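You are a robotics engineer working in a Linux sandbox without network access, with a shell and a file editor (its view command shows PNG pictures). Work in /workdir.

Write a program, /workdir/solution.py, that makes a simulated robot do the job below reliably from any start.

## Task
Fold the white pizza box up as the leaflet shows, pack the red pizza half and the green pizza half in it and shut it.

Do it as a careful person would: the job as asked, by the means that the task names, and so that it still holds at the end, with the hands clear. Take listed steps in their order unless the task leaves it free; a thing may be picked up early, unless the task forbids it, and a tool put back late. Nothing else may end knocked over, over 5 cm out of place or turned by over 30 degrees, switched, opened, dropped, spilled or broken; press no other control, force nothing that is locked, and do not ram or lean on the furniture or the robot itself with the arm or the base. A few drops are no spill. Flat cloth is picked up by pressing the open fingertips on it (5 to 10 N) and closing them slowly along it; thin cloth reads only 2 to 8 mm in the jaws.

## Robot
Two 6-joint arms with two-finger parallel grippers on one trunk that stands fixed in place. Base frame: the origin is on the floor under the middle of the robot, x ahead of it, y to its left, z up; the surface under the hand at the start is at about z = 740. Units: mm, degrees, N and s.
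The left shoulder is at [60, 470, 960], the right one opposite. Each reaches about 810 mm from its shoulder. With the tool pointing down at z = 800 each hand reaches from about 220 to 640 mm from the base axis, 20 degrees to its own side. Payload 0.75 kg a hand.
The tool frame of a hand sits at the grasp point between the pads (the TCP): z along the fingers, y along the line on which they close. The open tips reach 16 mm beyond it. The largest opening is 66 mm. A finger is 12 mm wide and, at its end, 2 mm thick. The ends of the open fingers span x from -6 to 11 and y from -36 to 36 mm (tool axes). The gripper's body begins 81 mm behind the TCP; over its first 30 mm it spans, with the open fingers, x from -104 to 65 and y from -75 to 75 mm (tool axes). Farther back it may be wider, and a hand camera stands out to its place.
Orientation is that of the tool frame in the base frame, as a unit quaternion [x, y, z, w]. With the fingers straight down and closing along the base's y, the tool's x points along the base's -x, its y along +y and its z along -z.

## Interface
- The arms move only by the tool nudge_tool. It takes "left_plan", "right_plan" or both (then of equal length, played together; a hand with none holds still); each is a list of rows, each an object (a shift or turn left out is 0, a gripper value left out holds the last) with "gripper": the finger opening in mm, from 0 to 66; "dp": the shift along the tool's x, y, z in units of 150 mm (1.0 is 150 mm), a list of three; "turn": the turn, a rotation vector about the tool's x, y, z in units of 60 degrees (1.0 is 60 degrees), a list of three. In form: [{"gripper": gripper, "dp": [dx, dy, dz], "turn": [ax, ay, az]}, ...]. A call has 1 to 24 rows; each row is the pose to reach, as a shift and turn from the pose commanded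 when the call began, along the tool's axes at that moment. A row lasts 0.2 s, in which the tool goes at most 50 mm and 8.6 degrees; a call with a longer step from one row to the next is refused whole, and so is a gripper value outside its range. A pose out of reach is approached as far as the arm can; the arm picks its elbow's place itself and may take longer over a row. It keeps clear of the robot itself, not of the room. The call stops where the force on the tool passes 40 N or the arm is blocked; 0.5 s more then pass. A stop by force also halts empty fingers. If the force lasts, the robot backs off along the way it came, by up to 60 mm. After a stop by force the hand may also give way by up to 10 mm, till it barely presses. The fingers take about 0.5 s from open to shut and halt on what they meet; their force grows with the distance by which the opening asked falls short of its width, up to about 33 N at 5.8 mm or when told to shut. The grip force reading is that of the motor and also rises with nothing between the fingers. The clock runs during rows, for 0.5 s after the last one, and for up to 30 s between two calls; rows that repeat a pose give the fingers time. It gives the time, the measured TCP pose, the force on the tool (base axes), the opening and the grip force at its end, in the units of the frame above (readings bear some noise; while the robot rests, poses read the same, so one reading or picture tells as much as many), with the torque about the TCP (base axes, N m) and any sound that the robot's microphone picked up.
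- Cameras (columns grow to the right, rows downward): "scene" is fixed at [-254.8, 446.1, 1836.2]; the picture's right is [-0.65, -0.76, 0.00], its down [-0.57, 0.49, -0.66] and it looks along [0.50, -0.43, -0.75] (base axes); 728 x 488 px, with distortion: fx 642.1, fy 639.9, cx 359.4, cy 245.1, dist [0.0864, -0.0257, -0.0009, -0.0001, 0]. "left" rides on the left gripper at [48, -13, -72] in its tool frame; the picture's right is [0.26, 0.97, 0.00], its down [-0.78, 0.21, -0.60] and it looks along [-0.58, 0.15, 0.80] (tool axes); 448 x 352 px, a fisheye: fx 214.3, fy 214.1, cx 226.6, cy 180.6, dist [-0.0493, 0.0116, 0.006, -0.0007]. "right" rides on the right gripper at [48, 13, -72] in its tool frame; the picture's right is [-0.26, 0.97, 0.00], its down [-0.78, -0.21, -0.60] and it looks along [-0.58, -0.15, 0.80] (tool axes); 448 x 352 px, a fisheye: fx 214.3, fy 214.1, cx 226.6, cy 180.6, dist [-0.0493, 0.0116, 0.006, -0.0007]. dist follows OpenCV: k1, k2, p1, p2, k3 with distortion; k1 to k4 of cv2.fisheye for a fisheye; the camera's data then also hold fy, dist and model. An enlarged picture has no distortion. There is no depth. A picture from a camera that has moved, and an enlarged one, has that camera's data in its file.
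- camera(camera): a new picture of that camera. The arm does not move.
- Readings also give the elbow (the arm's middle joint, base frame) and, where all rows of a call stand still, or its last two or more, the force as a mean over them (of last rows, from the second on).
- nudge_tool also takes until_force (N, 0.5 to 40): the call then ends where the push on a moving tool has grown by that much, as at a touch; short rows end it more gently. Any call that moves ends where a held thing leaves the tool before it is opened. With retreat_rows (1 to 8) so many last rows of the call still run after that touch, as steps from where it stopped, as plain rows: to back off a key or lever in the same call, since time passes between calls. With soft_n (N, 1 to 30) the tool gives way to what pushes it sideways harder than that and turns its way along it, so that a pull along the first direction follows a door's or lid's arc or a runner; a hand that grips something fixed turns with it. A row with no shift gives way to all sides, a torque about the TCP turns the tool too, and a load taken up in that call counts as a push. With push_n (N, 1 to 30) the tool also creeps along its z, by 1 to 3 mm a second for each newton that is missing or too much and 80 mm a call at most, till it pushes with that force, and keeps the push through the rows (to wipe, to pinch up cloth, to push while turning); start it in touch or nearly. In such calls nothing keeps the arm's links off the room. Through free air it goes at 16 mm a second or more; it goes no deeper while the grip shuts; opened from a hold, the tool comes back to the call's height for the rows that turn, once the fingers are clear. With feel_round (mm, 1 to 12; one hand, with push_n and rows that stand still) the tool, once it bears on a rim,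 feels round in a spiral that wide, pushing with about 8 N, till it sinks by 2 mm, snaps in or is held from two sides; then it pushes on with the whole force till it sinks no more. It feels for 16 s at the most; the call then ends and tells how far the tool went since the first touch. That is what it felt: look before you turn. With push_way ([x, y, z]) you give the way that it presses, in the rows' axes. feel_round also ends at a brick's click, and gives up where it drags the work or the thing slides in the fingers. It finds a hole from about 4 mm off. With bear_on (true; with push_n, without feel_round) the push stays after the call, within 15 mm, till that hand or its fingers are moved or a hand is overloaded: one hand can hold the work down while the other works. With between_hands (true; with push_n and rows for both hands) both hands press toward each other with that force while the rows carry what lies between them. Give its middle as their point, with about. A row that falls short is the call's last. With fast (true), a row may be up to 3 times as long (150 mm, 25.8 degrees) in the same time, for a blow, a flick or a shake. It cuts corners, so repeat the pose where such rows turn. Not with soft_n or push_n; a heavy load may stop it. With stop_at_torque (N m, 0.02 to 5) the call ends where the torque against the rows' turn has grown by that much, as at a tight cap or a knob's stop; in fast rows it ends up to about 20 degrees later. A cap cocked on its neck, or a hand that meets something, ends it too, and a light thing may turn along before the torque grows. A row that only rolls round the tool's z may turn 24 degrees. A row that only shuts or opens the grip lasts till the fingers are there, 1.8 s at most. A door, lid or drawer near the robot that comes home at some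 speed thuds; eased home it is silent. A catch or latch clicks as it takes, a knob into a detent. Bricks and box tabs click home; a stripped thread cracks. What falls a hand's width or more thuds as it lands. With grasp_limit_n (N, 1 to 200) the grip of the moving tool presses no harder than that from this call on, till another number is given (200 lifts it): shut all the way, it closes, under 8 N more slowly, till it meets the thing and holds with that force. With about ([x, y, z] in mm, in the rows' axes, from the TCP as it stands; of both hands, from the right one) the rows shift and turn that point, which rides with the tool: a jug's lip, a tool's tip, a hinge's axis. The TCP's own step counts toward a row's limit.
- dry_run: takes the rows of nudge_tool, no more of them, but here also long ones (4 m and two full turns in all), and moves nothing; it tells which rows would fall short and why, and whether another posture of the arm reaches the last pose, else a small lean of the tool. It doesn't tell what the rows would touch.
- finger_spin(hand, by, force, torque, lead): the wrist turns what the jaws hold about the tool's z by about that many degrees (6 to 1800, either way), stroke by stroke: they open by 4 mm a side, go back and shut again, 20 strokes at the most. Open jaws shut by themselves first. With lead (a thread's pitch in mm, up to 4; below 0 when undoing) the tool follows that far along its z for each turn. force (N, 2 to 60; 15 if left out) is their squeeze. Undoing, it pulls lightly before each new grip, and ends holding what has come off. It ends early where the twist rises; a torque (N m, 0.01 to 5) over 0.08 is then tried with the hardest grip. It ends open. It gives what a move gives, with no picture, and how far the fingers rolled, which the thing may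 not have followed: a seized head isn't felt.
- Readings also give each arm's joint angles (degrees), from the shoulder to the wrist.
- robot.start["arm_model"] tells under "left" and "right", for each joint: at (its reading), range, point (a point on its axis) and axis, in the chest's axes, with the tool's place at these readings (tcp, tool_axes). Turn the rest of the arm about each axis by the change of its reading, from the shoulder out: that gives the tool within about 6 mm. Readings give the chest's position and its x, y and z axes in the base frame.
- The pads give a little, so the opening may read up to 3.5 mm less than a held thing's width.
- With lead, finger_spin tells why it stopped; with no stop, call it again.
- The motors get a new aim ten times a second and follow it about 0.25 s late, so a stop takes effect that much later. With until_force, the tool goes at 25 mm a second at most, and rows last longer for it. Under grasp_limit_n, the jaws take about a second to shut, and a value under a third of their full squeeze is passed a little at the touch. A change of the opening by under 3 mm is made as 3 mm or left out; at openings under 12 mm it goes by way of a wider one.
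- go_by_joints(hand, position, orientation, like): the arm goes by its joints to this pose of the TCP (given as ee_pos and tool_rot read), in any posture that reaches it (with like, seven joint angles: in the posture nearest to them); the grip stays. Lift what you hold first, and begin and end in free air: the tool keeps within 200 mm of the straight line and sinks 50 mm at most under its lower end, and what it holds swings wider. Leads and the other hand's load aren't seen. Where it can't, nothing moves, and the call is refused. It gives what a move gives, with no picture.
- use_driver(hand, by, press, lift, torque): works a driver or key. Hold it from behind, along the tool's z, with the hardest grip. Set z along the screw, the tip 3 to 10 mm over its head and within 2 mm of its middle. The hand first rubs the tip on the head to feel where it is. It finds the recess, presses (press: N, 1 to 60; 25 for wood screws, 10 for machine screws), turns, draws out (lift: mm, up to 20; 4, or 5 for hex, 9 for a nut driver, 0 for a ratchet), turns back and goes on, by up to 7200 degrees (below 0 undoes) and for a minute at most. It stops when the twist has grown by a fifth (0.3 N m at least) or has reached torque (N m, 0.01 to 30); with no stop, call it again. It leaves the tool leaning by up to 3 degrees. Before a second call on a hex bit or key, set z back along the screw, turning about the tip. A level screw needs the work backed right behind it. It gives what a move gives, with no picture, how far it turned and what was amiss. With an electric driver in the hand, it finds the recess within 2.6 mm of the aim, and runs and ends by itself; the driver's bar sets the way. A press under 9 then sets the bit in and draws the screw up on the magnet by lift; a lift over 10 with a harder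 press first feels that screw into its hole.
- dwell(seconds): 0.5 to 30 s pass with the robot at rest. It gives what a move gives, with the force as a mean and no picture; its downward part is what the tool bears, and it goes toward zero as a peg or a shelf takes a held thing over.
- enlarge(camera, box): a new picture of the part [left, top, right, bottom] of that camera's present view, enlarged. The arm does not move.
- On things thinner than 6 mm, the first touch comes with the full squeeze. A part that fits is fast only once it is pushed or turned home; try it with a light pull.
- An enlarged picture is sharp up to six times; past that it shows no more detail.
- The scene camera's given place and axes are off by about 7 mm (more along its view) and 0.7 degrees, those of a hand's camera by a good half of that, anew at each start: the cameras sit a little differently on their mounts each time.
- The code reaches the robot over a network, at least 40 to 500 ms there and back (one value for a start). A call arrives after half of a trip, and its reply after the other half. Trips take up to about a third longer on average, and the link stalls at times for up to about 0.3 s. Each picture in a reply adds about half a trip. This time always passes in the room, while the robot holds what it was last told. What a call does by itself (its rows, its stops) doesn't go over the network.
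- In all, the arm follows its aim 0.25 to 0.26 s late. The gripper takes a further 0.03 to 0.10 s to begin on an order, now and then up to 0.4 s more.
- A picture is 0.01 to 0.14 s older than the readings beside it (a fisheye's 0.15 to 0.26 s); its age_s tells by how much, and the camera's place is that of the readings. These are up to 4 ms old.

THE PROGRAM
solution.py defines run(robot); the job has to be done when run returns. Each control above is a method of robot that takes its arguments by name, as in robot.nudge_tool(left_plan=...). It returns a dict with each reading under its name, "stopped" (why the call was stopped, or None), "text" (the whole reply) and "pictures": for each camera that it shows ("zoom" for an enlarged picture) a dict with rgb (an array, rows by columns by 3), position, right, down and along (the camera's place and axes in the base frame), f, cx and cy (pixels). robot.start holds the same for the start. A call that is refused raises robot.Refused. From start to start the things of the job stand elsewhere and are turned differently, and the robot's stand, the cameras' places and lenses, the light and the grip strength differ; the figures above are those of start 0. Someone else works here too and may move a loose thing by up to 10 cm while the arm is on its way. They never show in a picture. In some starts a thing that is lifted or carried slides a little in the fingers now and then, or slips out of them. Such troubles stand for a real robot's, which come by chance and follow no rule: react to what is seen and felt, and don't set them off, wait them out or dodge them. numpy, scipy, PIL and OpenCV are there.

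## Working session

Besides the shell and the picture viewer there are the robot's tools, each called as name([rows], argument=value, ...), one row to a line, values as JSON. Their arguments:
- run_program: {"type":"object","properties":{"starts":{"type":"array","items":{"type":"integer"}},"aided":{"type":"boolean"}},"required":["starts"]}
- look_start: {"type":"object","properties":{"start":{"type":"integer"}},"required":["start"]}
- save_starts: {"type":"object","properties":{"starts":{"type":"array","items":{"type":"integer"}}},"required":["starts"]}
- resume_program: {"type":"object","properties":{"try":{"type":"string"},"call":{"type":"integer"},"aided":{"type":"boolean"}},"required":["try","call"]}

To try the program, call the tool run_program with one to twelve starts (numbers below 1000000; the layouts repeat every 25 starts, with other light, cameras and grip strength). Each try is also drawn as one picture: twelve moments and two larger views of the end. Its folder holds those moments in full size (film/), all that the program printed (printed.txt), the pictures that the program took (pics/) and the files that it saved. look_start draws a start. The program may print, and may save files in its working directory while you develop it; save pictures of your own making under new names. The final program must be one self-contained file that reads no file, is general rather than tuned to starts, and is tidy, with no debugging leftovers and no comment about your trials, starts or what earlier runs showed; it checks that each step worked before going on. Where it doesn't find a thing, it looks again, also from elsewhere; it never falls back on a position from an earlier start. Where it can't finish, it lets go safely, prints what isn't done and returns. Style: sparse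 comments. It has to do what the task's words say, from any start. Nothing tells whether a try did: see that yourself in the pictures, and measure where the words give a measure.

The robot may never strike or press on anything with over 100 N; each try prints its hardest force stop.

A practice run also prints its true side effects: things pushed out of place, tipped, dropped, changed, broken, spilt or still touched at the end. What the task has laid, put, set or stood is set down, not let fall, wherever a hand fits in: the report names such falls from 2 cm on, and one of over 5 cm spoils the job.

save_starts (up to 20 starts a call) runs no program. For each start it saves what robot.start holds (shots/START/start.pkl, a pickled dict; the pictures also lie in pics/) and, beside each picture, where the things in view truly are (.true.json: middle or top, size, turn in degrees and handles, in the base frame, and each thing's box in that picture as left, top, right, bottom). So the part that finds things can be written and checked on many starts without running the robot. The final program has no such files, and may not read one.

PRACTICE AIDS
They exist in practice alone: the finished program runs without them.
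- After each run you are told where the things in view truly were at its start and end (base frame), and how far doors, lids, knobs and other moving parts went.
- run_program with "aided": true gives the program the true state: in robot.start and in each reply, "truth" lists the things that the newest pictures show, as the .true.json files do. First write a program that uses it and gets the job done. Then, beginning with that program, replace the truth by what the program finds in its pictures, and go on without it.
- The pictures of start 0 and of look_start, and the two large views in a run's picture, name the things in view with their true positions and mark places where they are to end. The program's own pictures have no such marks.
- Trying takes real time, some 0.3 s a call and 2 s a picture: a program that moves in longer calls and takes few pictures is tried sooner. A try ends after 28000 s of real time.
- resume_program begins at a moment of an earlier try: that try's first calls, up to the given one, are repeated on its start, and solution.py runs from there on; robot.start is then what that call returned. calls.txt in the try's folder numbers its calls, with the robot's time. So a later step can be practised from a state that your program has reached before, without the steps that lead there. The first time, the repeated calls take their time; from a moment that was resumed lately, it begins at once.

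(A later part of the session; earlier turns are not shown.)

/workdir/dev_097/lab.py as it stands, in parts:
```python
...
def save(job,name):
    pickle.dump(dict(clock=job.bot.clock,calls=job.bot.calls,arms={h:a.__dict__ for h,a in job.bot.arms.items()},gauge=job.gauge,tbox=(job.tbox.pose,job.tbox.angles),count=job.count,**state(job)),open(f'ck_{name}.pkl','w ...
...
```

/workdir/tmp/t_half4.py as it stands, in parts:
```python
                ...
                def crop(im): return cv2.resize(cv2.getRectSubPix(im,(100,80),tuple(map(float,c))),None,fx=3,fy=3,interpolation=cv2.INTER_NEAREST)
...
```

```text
truly, at the end (base frame, mm): white pizza box middle [331.0, 8.0, 741.0], turned 179.0 degrees; white pizza box inside top [331.0, 6.0, 743.0], turned 179.0 degrees; white pizza box wall top middle [331.0, 74.0, 787.0], turned to 88.7 degrees (shut 90.0, open 0.0); white pizza box lid flap middle [331.0, 65.0, 769.0], turned to 87.0 degrees (shut 90.0, open 0.0); white pizza box lid middle [330.0, 1.0, 787.0], turned to 92.4 degrees (shut 90.0, open 0.0); white pizza box front wall middle [332.0, 77.0, 764.0], turned to 89.3 degrees (shut 90.0, open 0.0); white pizza box inner wall middle [331.0, 70.0, 764.0], turned to 90.4 degrees (shut 90.0, open 0.0); white pizza box right lid wing middle [261.0, 4.0, 770.0], turned to 97.3 degrees (shut 90.0, open 0.0); white pizza box back wall middle [330.0, -63.0, 764.0], turned to 87.2 degrees (shut 90.0, open 0.0); white pizza box left side middle [406.0, 7.0, 764.0], turned to 91.5 degrees (shut 90.0, open 0.0); white pizza box right side middle [254.0, 9.0, 764.0], turned to 89.1 degrees (shut 90.0, open 0.0); parasol canopy middle [348.0, -385.0, 760.0], turned -90.0 degrees; toy serving board middle [554.0, 38.0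, 744.0], turned -98.0 degrees; parasol pole middle [493.0, -410.0, 806.0], turned -90.0 degrees; peg strip middle [493.0, -410.0, 748.0], turned 90.0 degrees; pizza box leaflet middle [751.0, 14.0, 873.0], turned -90.0 degrees
truly, parts that move: white pizza box inner wall turns from 90 (shut) to 0 (open) degrees: 0 at the start, 0 to 109.2 on the way, 90.4 at the end; white pizza box wall top turns from 90 (shut) to 0 (open) degrees: -0 at the start, -0 to 98.4 on the way, 88.7 at the end; white pizza box front wall turns from 90 (shut) to 0 (open) degrees: -0 at the start, -0 to 90.3 on the way, 89.3 at the end; white pizza box left front ear turns from 90 (shut) to 0 (open) degrees: -0 at the start, -75.3 to 152.6 on the way, 89.6 at the end; white pizza box right front ear turns from 90 (shut) to 0 (open) degrees: -0 at the start, -69.1 to 155 on the way, 89.6 at the end; white pizza box back wall turns from 90 (shut) to 0 (open) degrees: -0 at the start, -0.6 to 90.6 on the way, 87.2 at the end; white pizza box right back ear turns from 90 (shut) to 0 (open) degrees: 0 at the start, -69.1 to 154.6 on the way, 89.3 at the end; white pizza box right lid wing turns from 90 (shut) to 0 (open) degrees: 0 at the start, 0 to 165.8 on the way, 97.3 at the end
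The box is folded, packed and shut.

start 820: the program ran to its end; ended at 1085 s after 692 calls; force stops 0; side effects: none; picture: runs/097_start820/film.png
truly, at the start (base frame, mm): white pizza box middle [368.0, 153.0, 741.0], turned 151.0 degrees; red pizza half middle [546.0, 42.0, 756.0], turned 89.0 degrees; white pizza box inside top [367.0, 152.0, 743.0], turned 151.0 degrees; green pizza half middle [543.0, -48.0, 756.0], turned -91.0 degrees; white pizza box inner wall middle [437.0, 279.0, 741.0], turned to -0.0 degrees (shut 90.0, open 0.0); white pizza box wall top middle [424.0, 257.0, 741.0], turned to -0.0 degrees (shut 90.0, open 0.0); white pizza box right front ear middle [326.0, 284.0, 741.0], turned to -0.0 degrees (shut 90.0, open 0.0); white pizza box front wall middle [412.0, 234.0, 741.0], turned to -0.0 degrees (shut 90.0, open 0.0); white pizza box right side middle [281.0, 201.0, 741.0], turned to 0.0 degrees (shut 90.0, open 0.0); white pizza box left front ear middle [500.0, 188.0, 741.0], turned to -0.0 degrees (shut 90.0, open 0.0); white pizza box left side middle [455.0, 106.0, 741.0], turned to -0.0 degrees (shut 90.0, open 0.0); white pizza box lid flap middle [242.0, -75.0, 741.0], turned to 0.0 degrees (shut 90.0, open 0.0); white pizza box lid middle [282.0, -3.0, 741.0], turned to -0.0 degrees (shut 90.0, open 0.0); white pizza box left lid wing middle [358.0, -48.0, 741.0], turned to 0.0 degrees (shut 90.0, open 0.0); white pizza box right back ear middle [237.0, 121.0, 741.0], turned to 0.0 degrees (shut 90.0, open 0.0); white pizza box back wall middle [324.0, 73.0, 741.0], turned to -0.0 degrees (shut 90.0, open 0.0)
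truly, at the end (base frame, mm): white pizza box middle [326.0, 12.0, 741.0], turned 180.0 degrees; white pizza box inside top [326.0, 11.0, 743.0], turned 180.0 degrees; white pizza box wall top middle [327.0, 79.0, 787.0], turned to 88.6 degrees (shut 90.0, open 0.0); white pizza box lid flap middle [327.0, 70.0, 770.0], turned to 87.2 degrees (shut 90.0, open 0.0); white pizza box lid middle [326.0, 5.0, 787.0], turned to 92.2 degrees (shut 90.0, open 0.0); white pizza box front wall middle [327.0, 82.0, 764.0], turned to 89.3 degrees (shut 90.0, open 0.0); white pizza box inner wall middle [327.0, 75.0, 764.0], turned to 90.5 degrees (shut 90.0, open 0.0); white pizza box right front ear middle [278.0, 79.0, 764.0], turned to 89.6 degrees (shut 90.0, open 0.0); white pizza box right lid wing middle [255.0, 9.0, 770.0], turned to 94.4 degrees (shut 90.0, open 0.0); white pizza box left side middle [402.0, 12.0, 764.0], turned to 91.5 degrees (shut 90.0, open 0.0); white pizza box back wall middle [326.0, -58.0, 764.0], turned to 87.2 degrees (shut 90.0, open 0.0); white pizza box right side middle [249.0, 13.0, 764.0], turned to 89.1 degrees (shut 90.0, open 0.0); white pizza box right back ear middle [274.0, -53.0, 764.0], turned to 89.3 degrees (shut 90.0, open 0.0); toy serving board middle [543.0, -3.0, 744.0], turned -91.0 degrees; parasol canopy middle [348.0, -435.0, 760.0], turned -90.0 degrees; parasol pole middle [493.0, -460.0, 806.0], turned -90.0 degrees
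truly, parts that move: white pizza box inner wall turns from 90 (shut) to 0 (open) degrees: -0 at the start, -0.2 to 109.8 on the way, 90.5 at the end; white pizza box wall top turns from 90 (shut) to 0 (open) degrees: -0 at the start, -0 to 98.9 on the way, 88.6 at the end; white pizza box right front ear turns from 90 (shut) to 0 (open) degrees: -0 at the start, -67.8 to 159 on the way, 89.6 at the end; white pizza box front wall turns from 90 (shut) to 0 (open) degrees: -0 at the start, -0 to 90.5 on the way, 89.3 at the end; white pizza box right side turns from 90 (shut) to 0 (open) degrees: 0 at the start, 0 to 157.4 on the way, 89.1 at the end; white pizza box left front ear turns from 90 (shut) to 0 (open) degrees: -0 at the start, -75.1 to 152.9 on the way, 89.6 at the end; white pizza box left side turns from 90 (shut) to 0 (open) degrees: -0 at the start, -0 to 159.6 on the way, 91.5 at the end; white pizza box lid flap turns from 90 (shut) to 0 (open) degrees: 0 at the start, 0 to 112.2 on the way, 87.2 at the end
The box is folded, packed and shut.

start 802: the program ran to its end; ended at 1104 s after 690 calls; force stops 0; side effects: none; picture: runs/097_start802/film.png
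truly, at the start (base frame, mm): white pizza box middle [411.0, 93.0, 741.0], turned 173.0 degrees; red pizza half middle [598.0, -166.0, 756.0], turned -89.0 degrees; white pizza box inside top [411.0, 91.0, 743.0], turned 173.0 degrees; green pizza half middle [597.0, -76.0, 756.0], turned 91.0 degrees; white pizza box right side middle [313.0, 105.0, 741.0], turned to -0.0 degrees (shut 90.0, open 0.0); white pizza box right front ear middle [325.0, 199.0, 741.0], turned to -0.0 degrees (shut 90.0, open 0.0); white pizza box right back ear middle [302.0, 15.0, 741.0], turned to 0.0 degrees (shut 90.0, open 0.0); white pizza box front wall middle [423.0, 184.0, 741.0], turned to -0.0 degrees (shut 90.0, open 0.0); white pizza box back wall middle [400.0, 2.0, 741.0], turned to -0.0 degrees (shut 90.0, open 0.0); white pizza box wall top middle [426.0, 210.0, 741.0], turned to -0.0 degrees (shut 90.0, open 0.0); white pizza box inner wall middle [429.0, 235.0, 741.0], turned to -0.0 degrees (shut 90.0, open 0.0); white pizza box left side middle [510.0, 80.0, 741.0], turned to -0.0 degrees (shut 90.0, open 0.0); white pizza box right lid wing middle [300.0, -76.0, 741.0], turned to 0.0 degrees (shut 90.0, open 0.0); white pizza box left front ear middle [521.0, 174.0, 741.0], turned to -0.0 degrees (shut 90.0, open 0.0); white pizza box left back ear middle [498.0, -10.0, 741.0], turned to 0.0 degrees (shut 90.0, open 0.0); white pizza box lid middle [389.0, -84.0, 741.0], turned to -0.0 degrees (shut 90.0, open 0.0)
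truly, at the end (base frame, mm): white pizza box middle [330.0, 13.0, 741.0], turned 179.0 degrees; white pizza box inside top [330.0, 11.0, 743.0], turned 179.0 degrees; white pizza box wall top middle [331.0, 79.0, 787.0], turned to 89.0 degrees (shut 90.0, open 0.0); white pizza box lid flap middle [331.0, 70.0, 771.0], turned to 87.6 degrees (shut 90.0, open 0.0); white pizza box lid middle [330.0, 5.0, 788.0], turned to 91.7 degrees (shut 90.0, open 0.0); white pizza box front wall middle [331.0, 82.0, 764.0], turned to 89.3 degrees (shut 90.0, open 0.0); white pizza box inner wall middle [331.0, 75.0, 764.0], turned to 90.1 degrees (shut 90.0, open 0.0); white pizza box right lid wing middle [260.0, 9.0, 771.0], turned to 95.6 degrees (shut 90.0, open 0.0); white pizza box left side middle [406.0, 12.0, 764.0], turned to 91.5 degrees (shut 90.0, open 0.0); white pizza box back wall middle [330.0, -58.0, 764.0], turned to 87.1 degrees (shut 90.0, open 0.0); white pizza box right side middle [254.0, 13.0, 764.0], turned to 89.1 degrees (shut 90.0, open 0.0); toy serving board middle [597.0, -112.0, 744.0], turned 91.0 degrees; parasol canopy middle [398.0, -485.0, 760.0], turned -90.0 degrees; parasol pole middle [543.0, -510.0, 806.0], turned -90.0 degrees
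truly, parts that move: white pizza box right side turns from 90 (shut) to 0 (open) degrees: -0 at the start, -0 to 157.5 on the way, 89.1 at the end; white pizza box right front ear turns from 90 (shut) to 0 (open) degrees: -0 at the start, -68.2 to 155.9 on the way, 89.6 at the end; white pizza box right back ear turns from 90 (shut) to 0 (open) degrees: 0 at the start, -68.2 to 155.7 on the way, 89.3 at the end; white pizza box front wall turns from 90 (shut) to 0 (open) degrees: -0 at the start, -0 to 89.9 on the way, 89.3 at the end; white pizza box back wall turns from 90 (shut) to 0 (open) degrees: -0 at the start, -0.6 to 90.6 on the way, 87.1 at the end; white pizza box wall top turns from 90 (shut) to 0 (open) degrees: -0 at the start, -0 to 98.3 on the way, 89 at the end; white pizza box inner wall turns from 90 (shut) to 0 (open) degrees: -0 at the start, -0 to 109.1 on the way, 90.1 at the end; white pizza box left side turns from 90 (shut) to 0 (open) degrees: -0 at the start, -0 to 159.7 on the way, 91.5 at the end
The box is folded, packed and shut.

start 804: the program ran to its end; ended at 1205 s after 679 calls; force stops 0; side effects: none; picture: runs/097_start804/film.png
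truly, at the start (base frame, mm): white pizza box middle [381.0, -68.0, 741.0], turned 173.0 degrees; red pizza half middle [605.0, 40.0, 756.0], turned 95.0 degrees; white pizza box inside top [381.0, -70.0, 743.0], turned 173.0 degrees; green pizza half middle [613.0, -50.0, 756.0], turned -85.0 degrees; white pizza box lid middle [359.0, -245.0, 741.0], turned to -0.0 degrees (shut 90.0, open 0.0); white pizza box back wall middle [370.0, -159.0, 741.0], turned to -0.0 degrees (shut 90.0, open 0.0); white pizza box right lid wing middle [270.0, -237.0, 741.0], turned to 0.0 degrees (shut 90.0, open 0.0); white pizza box left lid wing middle [446.0, -259.0, 741.0], turned to 0.0 degrees (shut 90.0, open 0.0); white pizza box lid flap middle [348.0, -326.0, 741.0], turned to 0.0 degrees (shut 90.0, open 0.0); white pizza box right back ear middle [271.0, -146.0, 741.0], turned to 0.0 degrees (shut 90.0, open 0.0); white pizza box left back ear middle [468.0, -171.0, 741.0], turned to 0.0 degrees (shut 90.0, open 0.0); white pizza box right side middle [283.0, -56.0, 741.0], turned to -0.0 degrees (shut 90.0, open 0.0); white pizza box left side middle [479.0, -81.0, 741.0], turned to -0.0 degrees (shut 90.0, open 0.0); white pizza box front wall middle [393.0, 23.0, 741.0], turned to -0.0 degrees (shut 90.0, open 0.0); white pizza box right front ear middle [295.0, 38.0, 741.0], turned to -0.0 degrees (shut 90.0, open 0.0); white pizza box left front ear middle [491.0, 13.0, 741.0], turned to -0.0 degrees (shut 90.0, open 0.0)
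truly, at the end (base frame, mm): white pizza box middle [340.0, 8.0, 741.0], turned -180.0 degrees; white pizza box inside top [340.0, 6.0, 743.0], turned -180.0 degrees; white pizza box wall top middle [340.0, 74.0, 787.0], turned to 89.3 degrees (shut 90.0, open 0.0); white pizza box lid flap middle [340.0, 66.0, 771.0], turned to 87.5 degrees (shut 90.0, open 0.0); white pizza box lid middle [340.0, 1.0, 788.0], turned to 91.9 degrees (shut 90.0, open 0.0); white pizza box front wall middle [340.0, 78.0, 764.0], turned to 89.3 degrees (shut 90.0, open 0.0); white pizza box inner wall middle [340.0, 70.0, 764.0], turned to 89.8 degrees (shut 90.0, open 0.0); white pizza box right lid wing middle [269.0, 4.0, 771.0], turned to 96.4 degrees (shut 90.0, open 0.0); white pizza box back wall middle [340.0, -62.0, 764.0], turned to 87.1 degrees (shut 90.0, open 0.0); white pizza box left side middle [415.0, 8.0, 764.0], turned to 91.5 degrees (shut 90.0, open 0.0); white pizza box right side middle [263.0, 8.0, 764.0], turned to 89.1 degrees (shut 90.0, open 0.0); toy serving board middle [602.0, 0.0, 744.0], turned -84.0 degrees; parasol canopy middle [398.0, -535.0, 760.0], turned -90.0 degrees
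truly, parts that move: white pizza box lid turns from 90 (shut) to 0 (open) degrees: -0 at the start, -0.1 to 91.9 on the way, 91.9 at the end; white pizza box back wall turns from 90 (shut) to 0 (open) degrees: -0 at the start, -0.6 to 90.7 on the way, 87.1 at the end; white pizza box right lid wing turns from 90 (shut) to 0 (open) degrees: 0 at the start, 0 to 163.7 on the way, 96.4 at the end; white pizza box left lid wing turns from 90 (shut) to 0 (open) degrees: 0 at the start, 0 to 159 on the way, 93.1 at the end; white pizza box lid flap turns from 90 (shut) to 0 (open) degrees: 0 at the start, 0 to 107.5 on the way, 87.5 at the end; white pizza box right back ear turns from 90 (shut) to 0 (open) degrees: 0 at the start, -64.7 to 159.6 on the way, 89.3 at the end; white pizza box left back ear turns from 90 (shut) to 0 (open) degrees: 0 at the start, -72 to 152.8 on the way, 89.4 at the end; white pizza box right side turns from 90 (shut) to 0 (open) degrees: -0 at the start, -0 to 156.4 on the way, 89.1 at the end
The box is folded, packed and shut.

start 818: the program ran to its end; ended at 1294 s after 738 calls; force stops 0; side effects: none; picture: runs/097_start818/film.png
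truly, at the start (base frame, mm): white pizza box middle [388.0, -102.0, 741.0], turned 180.0 degrees; red pizza half middle [586.0, 114.0, 756.0], turned 88.0 degrees; white pizza box inside top [388.0, -104.0, 743.0], turned 180.0 degrees; green pizza half middle [582.0, 24.0, 756.0], turned -92.0 degrees; white pizza box back wall middle [387.0, -194.0, 741.0], turned to -0.0 degrees (shut 90.0, open 0.0); white pizza box lid middle [387.0, -280.0, 741.0], turned to -0.0 degrees (shut 90.0, open 0.0); white pizza box right back ear middle [289.0, -192.0, 741.0], turned to 0.0 degrees (shut 90.0, open 0.0); white pizza box right lid wing middle [298.0, -282.0, 741.0], turned to 0.0 degrees (shut 90.0, open 0.0); white pizza box left back ear middle [486.0, -194.0, 741.0], turned to 0.0 degrees (shut 90.0, open 0.0); white pizza box left lid wing middle [476.0, -283.0, 741.0], turned to 0.0 degrees (shut 90.0, open 0.0); white pizza box right side middle [289.0, -101.0, 741.0], turned to -0.0 degrees (shut 90.0, open 0.0); white pizza box lid flap middle [387.0, -362.0, 741.0], turned to 0.0 degrees (shut 90.0, open 0.0); white pizza box left side middle [487.0, -102.0, 741.0], turned to -0.0 degrees (shut 90.0, open 0.0); white pizza box inner wall middle [389.0, 41.0, 741.0], turned to 0.0 degrees (shut 90.0, open 0.0); white pizza box wall top middle [389.0, 16.0, 741.0], turned to -0.0 degrees (shut 90.0, open 0.0); white pizza box right front ear middle [290.0, -7.0, 741.0], turned to -0.0 degrees (shut 90.0, open 0.0)
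truly, at the end (base frame, mm): white pizza box middle [335.0, 10.0, 741.0], turned -179.0 degrees; white pizza box inside top [335.0, 8.0, 743.0], turned -179.0 degrees; white pizza box wall top middle [334.0, 76.0, 787.0], turned to 87.9 degrees (shut 90.0, open 0.0); white pizza box lid flap middle [334.0, 68.0, 774.0], turned to 88.5 degrees (shut 90.0, open 0.0); white pizza box lid middle [335.0, 3.0, 789.0], turned to 90.5 degrees (shut 90.0, open 0.0); white pizza box front wall middle [334.0, 80.0, 764.0], turned to 89.3 degrees (shut 90.0, open 0.0); white pizza box right lid wing middle [264.0, 6.0, 773.0], turned to 94.8 degrees (shut 90.0, open 0.0); white pizza box back wall middle [336.0, -60.0, 764.0], turned to 87.0 degrees (shut 90.0, open 0.0); white pizza box left side middle [411.0, 11.0, 764.0], turned to 91.4 degrees (shut 90.0, open 0.0); white pizza box right side middle [259.0, 9.0, 764.0], turned to 91.4 degrees (shut 90.0, open 0.0); toy serving board middle [579.0, 55.0, 744.0], turned -91.0 degrees; parasol canopy middle [398.0, -535.0, 760.0], turned -90.0 degrees
truly, parts that move: white pizza box back wall turns from 90 (shut) to 0 (open) degrees: -0 at the start, -0.6 to 90.6 on the way, 87 at the end; white pizza box lid turns from 90 (shut) to 0 (open) degrees: -0 at the start, -0.1 to 90.5 on the way, 90.5 at the end; white pizza box right back ear turns from 90 (shut) to 0 (open) degrees: 0 at the start, -65.4 to 157.8 on the way, 89.5 at the end; white pizza box right lid wing turns from 90 (shut) to 0 (open) degrees: 0 at the start, 0 to 159.6 on the way, 94.8 at the end; white pizza box left back ear turns from 90 (shut) to 0 (open) degrees: 0 at the start, -74.9 to 155.8 on the way, 89.4 at the end; white pizza box left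 lid wing turns from 90 (shut) to 0 (open) degrees: 0 at the start, 0 to 159.9 on the way, 95.2 at the end; white pizza box right side turns from 90 (shut) to 0 (open) degrees: -0 at the start, -0 to 156.7 on the way, 91.4 at the end; white pizza box lid flap turns from 90 (shut) to 0 (open) degrees: 0 at the start, 0 to 112.5 on the way, 88.5 at the end
The box is folded, packed and shut.

start 821: the program ran to its end; ended at 1094 s after 686 calls; force stops 0; side effects: none; picture: runs/097_start821/film.png
truly, at the start (base frame, mm): white pizza box middle [352.0, -20.0, 741.0], turned -176.0 degrees; red pizza half middle [608.0, 154.0, 756.0], turned 93.0 degrees; white pizza box inside top [353.0, -21.0, 743.0], turned -176.0 degrees; green pizza half middle [611.0, 65.0, 756.0], turned -87.0 degrees; white pizza box back wall middle [358.0, -111.0, 741.0], turned to -0.0 degrees (shut 90.0, open 0.0); white pizza box right back ear middle [260.0, -117.0, 741.0], turned to 0.0 degrees (shut 90.0, open 0.0); white pizza box lid middle [364.0, -198.0, 741.0], turned to -0.0 degrees (shut 90.0, open 0.0); white pizza box right lid wing middle [275.0, -206.0, 741.0], turned to 0.0 degrees (shut 90.0, open 0.0); white pizza box right side middle [253.0, -26.0, 741.0], turned to -0.0 degrees (shut 90.0, open 0.0); white pizza box left back ear middle [457.0, -104.0, 741.0], turned to 0.0 degrees (shut 90.0, open 0.0); white pizza box left lid wing middle [453.0, -195.0, 741.0], turned to 0.0 degrees (shut 90.0, open 0.0); white pizza box left side middle [451.0, -13.0, 741.0], turned to -0.0 degrees (shut 90.0, open 0.0); white pizza box lid flap middle [369.0, -279.0, 741.0], turned to 0.0 degrees (shut 90.0, open 0.0); white pizza box front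 wall middle [347.0, 72.0, 741.0], turned to -0.0 degrees (shut 90.0, open 0.0); white pizza box right front ear middle [248.0, 68.0, 741.0], turned to -0.0 degrees (shut 90.0, open 0.0); white pizza box wall top middle [345.0, 98.0, 741.0], turned to -0.0 degrees (shut 90.0, open 0.0)
truly, at the end (base frame, mm): white pizza box middle [337.0, 8.0, 741.0], turned 180.0 degrees; white pizza box inside top [337.0, 6.0, 743.0], turned 180.0 degrees; white pizza box wall top middle [337.0, 74.0, 787.0], turned to 89.1 degrees (shut 90.0, open 0.0); white pizza box lid flap middle [337.0, 66.0, 775.0], turned to 88.9 degrees (shut 90.0, open 0.0); white pizza box lid middle [337.0, 1.0, 790.0], turned to 89.9 degrees (shut 90.0, open 0.0); white pizza box front wall middle [337.0, 77.0, 764.0], turned to 89.3 degrees (shut 90.0, open 0.0); white pizza box right lid wing middle [266.0, 4.0, 773.0], turned to 94.8 degrees (shut 90.0, open 0.0); white pizza box left side middle [413.0, 8.0, 764.0], turned to 91.4 degrees (shut 90.0, open 0.0); white pizza box right side middle [260.0, 8.0, 764.0], turned to 89.1 degrees (shut 90.0, open 0.0); white pizza box back wall middle [337.0, -62.0, 764.0], turned to 86.9 degrees (shut 90.0, open 0.0); parasol canopy middle [398.0, -435.0, 760.0], turned -90.0 degrees; toy serving board middle [610.0, 100.0, 744.0], turned -87.0 degrees; parasol pole middle [543.0, -460.0, 806.0], turned -90.0 degrees; peg strip middle [543.0, -460.0, 748.0], turned 90.0 degrees
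truly, parts that move: white pizza box back wall turns from 90 (shut) to 0 (open) degrees: -0 at the start, -0.6 to 90.6 on the way, 86.9 at the end; white pizza box right back ear turns from 90 (shut) to 0 (open) degrees: 0 at the start, -65.4 to 155 on the way, 89.3 at the end; white pizza box lid turns from 90 (shut) to 0 (open) degrees: -0 at the start, -0.2 to 89.9 on the way, 89.9 at the end; white pizza box right lid wing turns from 90 (shut) to 0 (open) degrees: 0 at the start, 0 to 160.2 on the way, 94.8 at the end; white pizza box right side turns from 90 (shut) to 0 (open) degrees: -0 at the start, -0 to 156.6 on the way, 89.1 at the end; white pizza box left back ear turns from 90 (shut) to 0 (open) degrees: 0 at the start, -76 to 148.4 on the way, 89.4 at the end; white pizza box left lid wing turns from 90 (shut) to 0 (open) degrees: 0 at the start, 0 to 156.9 on the way, 91.6 at the end; white pizza box left side turns from 90 (shut) to 0 (open) degrees: -0 at the start, -0 to 159.9 on the way, 91.4 at the end
The box is folded, packed and shut.

start 823: the program ran to its end; ended at 1343 s after 723 calls; force stops 0; side effects: none; picture: runs/097_start823/film.png
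truly, at the start (base frame, mm): white pizza box middle [346.0, -88.0, 741.0], turned -173.0 degrees; red pizza half middle [593.0, 67.0, 756.0], turned 88.0 degrees; white pizza box inside top [346.0, -90.0, 743.0], turned -173.0 degrees; green pizza half middle [590.0, -23.0, 756.0], turned -92.0 degrees; white pizza box back wall middle [356.0, -179.0, 741.0], turned to -0.0 degrees (shut 90.0, open 0.0); white pizza box lid middle [366.0, -265.0, 741.0], turned to -0.0 degrees (shut 90.0, open 0.0); white pizza box left lid wing middle [455.0, -257.0, 741.0], turned to 0.0 degrees (shut 90.0, open 0.0); white pizza box left back ear middle [455.0, -167.0, 741.0], turned to 0.0 degrees (shut 90.0, open 0.0); white pizza box lid flap middle [376.0, -346.0, 741.0], turned to 0.0 degrees (shut 90.0, open 0.0); white pizza box right lid wing middle [278.0, -278.0, 741.0], turned to 0.0 degrees (shut 90.0, open 0.0); white pizza box right back ear middle [258.0, -190.0, 741.0], turned to 0.0 degrees (shut 90.0, open 0.0); white pizza box left side middle [444.0, -76.0, 741.0], turned to -0.0 degrees (shut 90.0, open 0.0); white pizza box right side middle [247.0, -99.0, 741.0], turned to -0.0 degrees (shut 90.0, open 0.0); white pizza box front wall middle [335.0, 3.0, 741.0], turned to -0.0 degrees (shut 90.0, open 0.0); white pizza box left front ear middle [433.0, 17.0, 741.0], turned to -0.0 degrees (shut 90.0, open 0.0); white pizza box wall top middle [332.0, 29.0, 741.0], turned to -0.0 degrees (shut 90.0, open 0.0)
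truly, at the end (base frame, mm): white pizza box middle [335.0, 14.0, 741.0], turned -178.0 degrees; white pizza box inside top [335.0, 12.0, 743.0], turned -178.0 degrees; white pizza box wall top middle [333.0, 80.0, 787.0], turned to 89.6 degrees (shut 90.0, open 0.0); white pizza box lid flap middle [333.0, 72.0, 775.0], turned to 88.8 degrees (shut 90.0, open 0.0); white pizza box lid middle [335.0, 7.0, 790.0], turned to 90.1 degrees (shut 90.0, open 0.0); white pizza box front wall middle [332.0, 83.0, 764.0], turned to 89.3 degrees (shut 90.0, open 0.0); white pizza box right lid wing middle [263.0, 8.0, 773.0], turned to 91.1 degrees (shut 90.0, open 0.0); white pizza box back wall middle [337.0, -56.0, 764.0], turned to 87.0 degrees (shut 90.0, open 0.0); white pizza box left side middle [410.0, 16.0, 764.0], turned to 91.6 degrees (shut 90.0, open 0.0); white pizza box right side middle [259.0, 12.0, 764.0], turned to 91.6 degrees (shut 90.0, open 0.0); toy serving board middle [591.0, 23.0, 744.0], turned -92.0 degrees; parasol canopy middle [398.0, -535.0, 760.0], turned -90.0 degrees
truly, parts that move: white pizza box back wall turns from 90 (shut) to 0 (open) degrees: -0 at the start, -0.5 to 90.6 on the way, 87 at the end; white pizza box lid turns from 90 (shut) to 0 (open) degrees: -0 at the start, -0.2 to 90.1 on the way, 90.1 at the end; white pizza box left lid wing turns from 90 (shut) to 0 (open) degrees: 0 at the start, 0 to 163.9 on the way, 97 at the end; white pizza box left back ear turns from 90 (shut) to 0 (open) degrees: 0 at the start, -74.4 to 151.7 on the way, 89.4 at the end; white pizza box lid flap turns from 90 (shut) to 0 (open) degrees: 0 at the start, 0 to 105.4 on the way, 88.8 at the end; white pizza box right lid wing turns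 from 90 (shut) to 0 (open) degrees: 0 at the start, 0 to 154 on the way, 91.1 at the end; white pizza box right back ear turns from 90 (shut) to 0 (open) degrees: 0 at the start, -70.1 to 156.2 on the way, 89.4 at the end; white pizza box left side turns from 90 (shut) to 0 (open) degrees: -0 at the start, -0 to 159.4 on the way, 91.6 at the end
front: the edge did not come up
The box is folded, packed and shut.
```

```bash
cd /workdir && cmp solution.py final_097.py && echo same; wc solution.py; ls; ls -d runs/* 2>/dev/null | tail -20; cat tmp/mont.py
```

```text
same
 1820 12525 95586 solution.py
__pycache__
dev
dev_084
dev_087
dev_093
dev_094
dev_097
dev_aided
fake.py
final_087.py
final_094.py
final_097.py
last
mk
old
pics
runs
shots
solution.py
start0
tmp
runs/094_start711
runs/094_start714
runs/094_start715
runs/094_start716
runs/094_start717
runs/094_start719
runs/095_start705
runs/096_start705
runs/097_start800
runs/097_start802
runs/097_start804
runs/097_start805
runs/097_start815
runs/097_start816
runs/097_start817
runs/097_start818
runs/097_start820
runs/097_start821
runs/097_start822
runs/097_start823
import sys,glob
from PIL import Image, ImageDraw
out=sys.argv[1]; cols=int(sys.argv[2]); w=int(sys.argv[3]); fs=[]
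for a in sys.argv[4:]: fs+=sorted(glob.glob(a))
ims=[Image.open(f).convert('RGB') for f in fs]
ims=[i.resize((w,int(i.height*w/i.width)),Image.LANCZOS) for i in ims]
h=max(i.height for i in ims); W=Image.new('RGB',(w*cols,h*((len(ims)+cols-1)//cols)))
for j,i in enumerate(ims):
    ImageDraw.Draw(i).text((3,3),fs[j].split('/')[-1][:-4],fill=(255,255,0)); W.paste(i,(w*(j%cols),h*(j//cols)))
W.save(out)
```

```bash
cd /workdir && cat > tmp/m097.py <<'E'
import glob,re,os
from PIL import Image, ImageDraw
runs=sorted(glob.glob('runs/097_start*'))
W=Image.new('RGB',(340*6,230*4))
for k,r in enumerate(runs):
    fs=sorted(glob.glob(r+'/pics/*_right.png'),key=lambda f:int(os.path.basename(f).split('_')[0]))
    for j,f in enumerate((fs[-3],fs[-1])):
        im=Image.open(f).convert('RGB').crop((60,0,400,230))
        ImageDraw.Draw(im).text((3,3),r[-3:]+' '+os.path.basename(f),fill=(255,255,0))
        n=2*k+j
        W.paste(im,(340*(n%6),230*(n//6)))
W.save('tmp/m097.png')
E
python3 tmp/m097.py; cat runs/097_start805/printed.txt; cat runs/097_start823/printed.txt; ls runs/097_start805
```

```text
front: the edge did not come up
The box is folded, packed and shut.
front: the edge did not come up
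The box is folded, packed and shut.
calls.txt
film
film.png
pics
printed.txt
solution.py
```

View /workdir/tmp/m097.png

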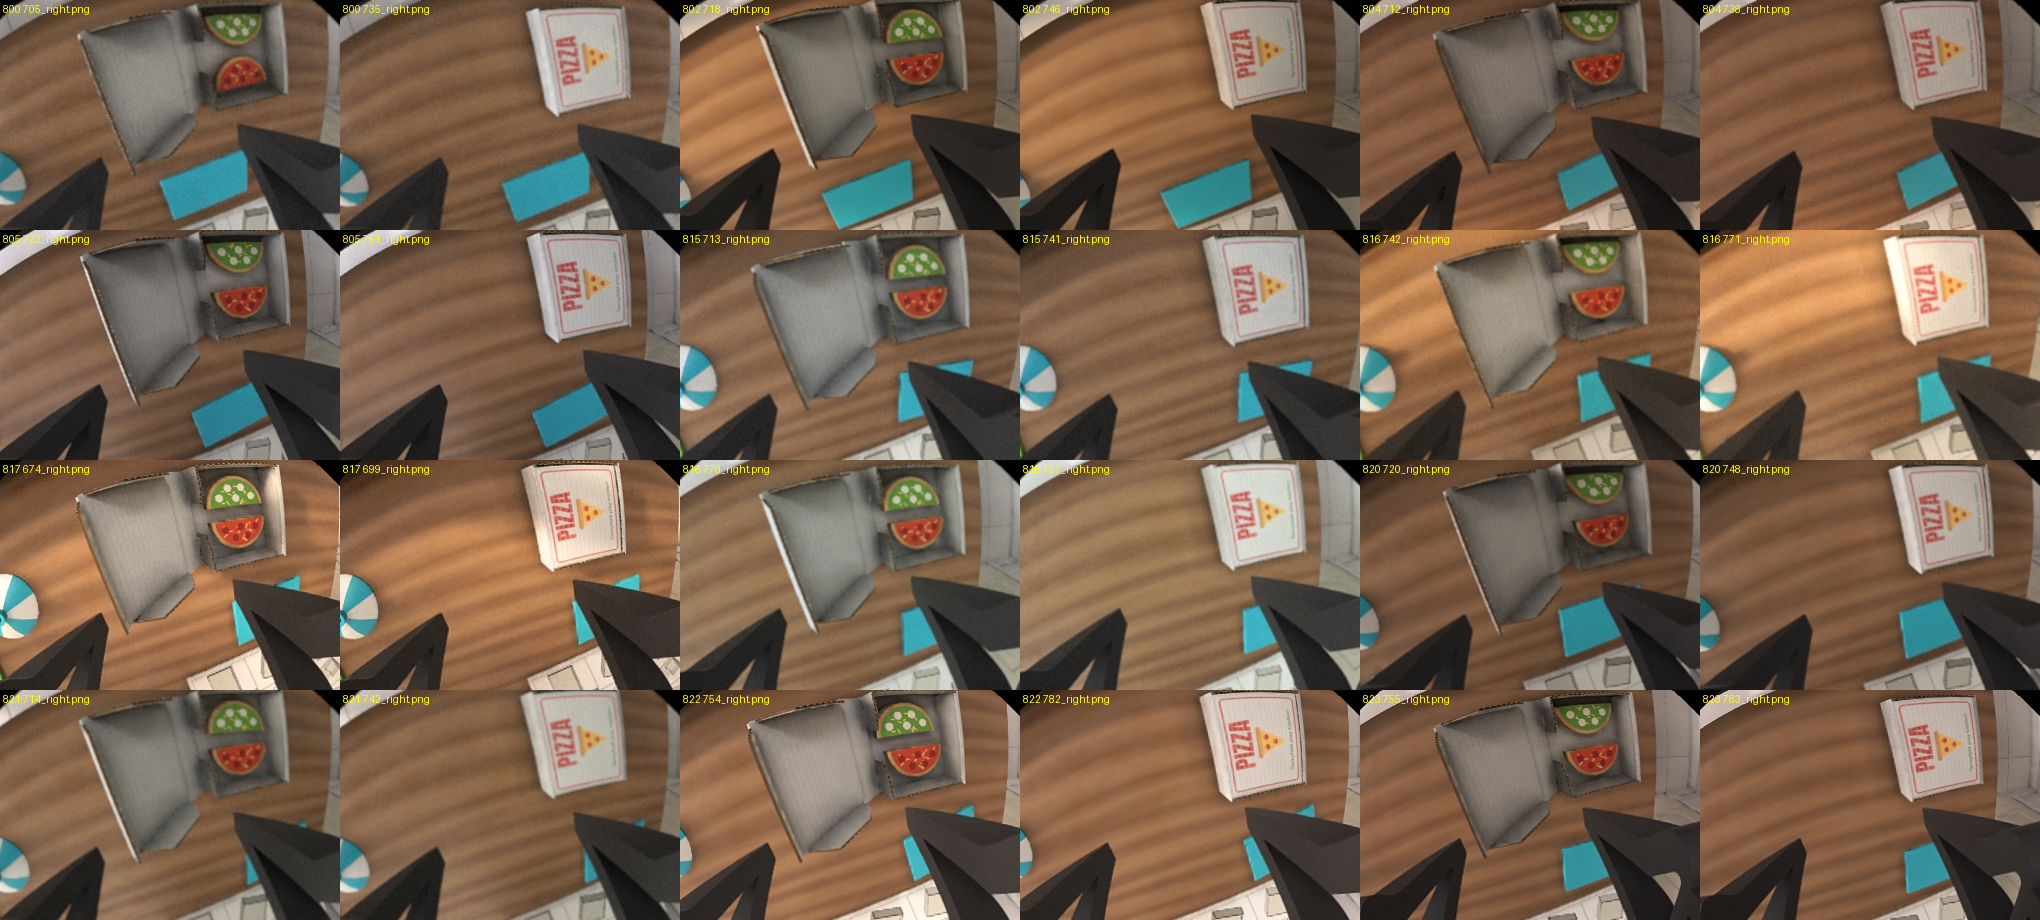

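```bash
cd /workdir && for r in runs/097_start*; do cmp -s $r/solution.py solution.py || echo "differs $r"; done; python3 -m py_compile solution.py && echo compiles; grep -nE "open\(|pickle|np\.load|imread|imwrite|\.save\(|truth|DEBUG|environ" solution.py; echo ---; grep -nE "^(import|from) " solution.py; echo ---; grep -n "print(" solution.py; echo ---; grep -niE "#.*(start|trial|run |earlier)" solution.py; echo ---; cat runs/097_start*/printed.txt | sort | uniq -c; grep -il "slip\|left the tool\|thud" runs/097_start*/calls.txt; head -5 runs/097_start800/calls.txt
```

```text
compiles
---
2:import re
3:from collections import Counter
4:from contextlib import suppress
5:from copy import copy
6:from functools import partial
7:from itertools import product
9:import cv2
10:import numpy as np
11:from scipy.ndimage import map_coordinates
12:from scipy.optimize import least_squares
13:from scipy.spatial.transform import Rotation
---
1060:                print(f'withdrawing: {reason}')
1793:            print(f'{name}: {reason}')
1817:        print(f'Giving up: {reason}.')
1820:    print(f'Not done: {", ".join(job.undone())}.' if job.undone() else 'The box is folded, packed and shut.')
---
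---
     12 The box is folded, packed and shut.
      2 front: the edge did not come up
1 2.4 s nudge_tool
2 3.7 s nudge_tool
3 4.6 s go_by_joints
4 5.5 s go_by_joints
5 6.7 s nudge_tool
```

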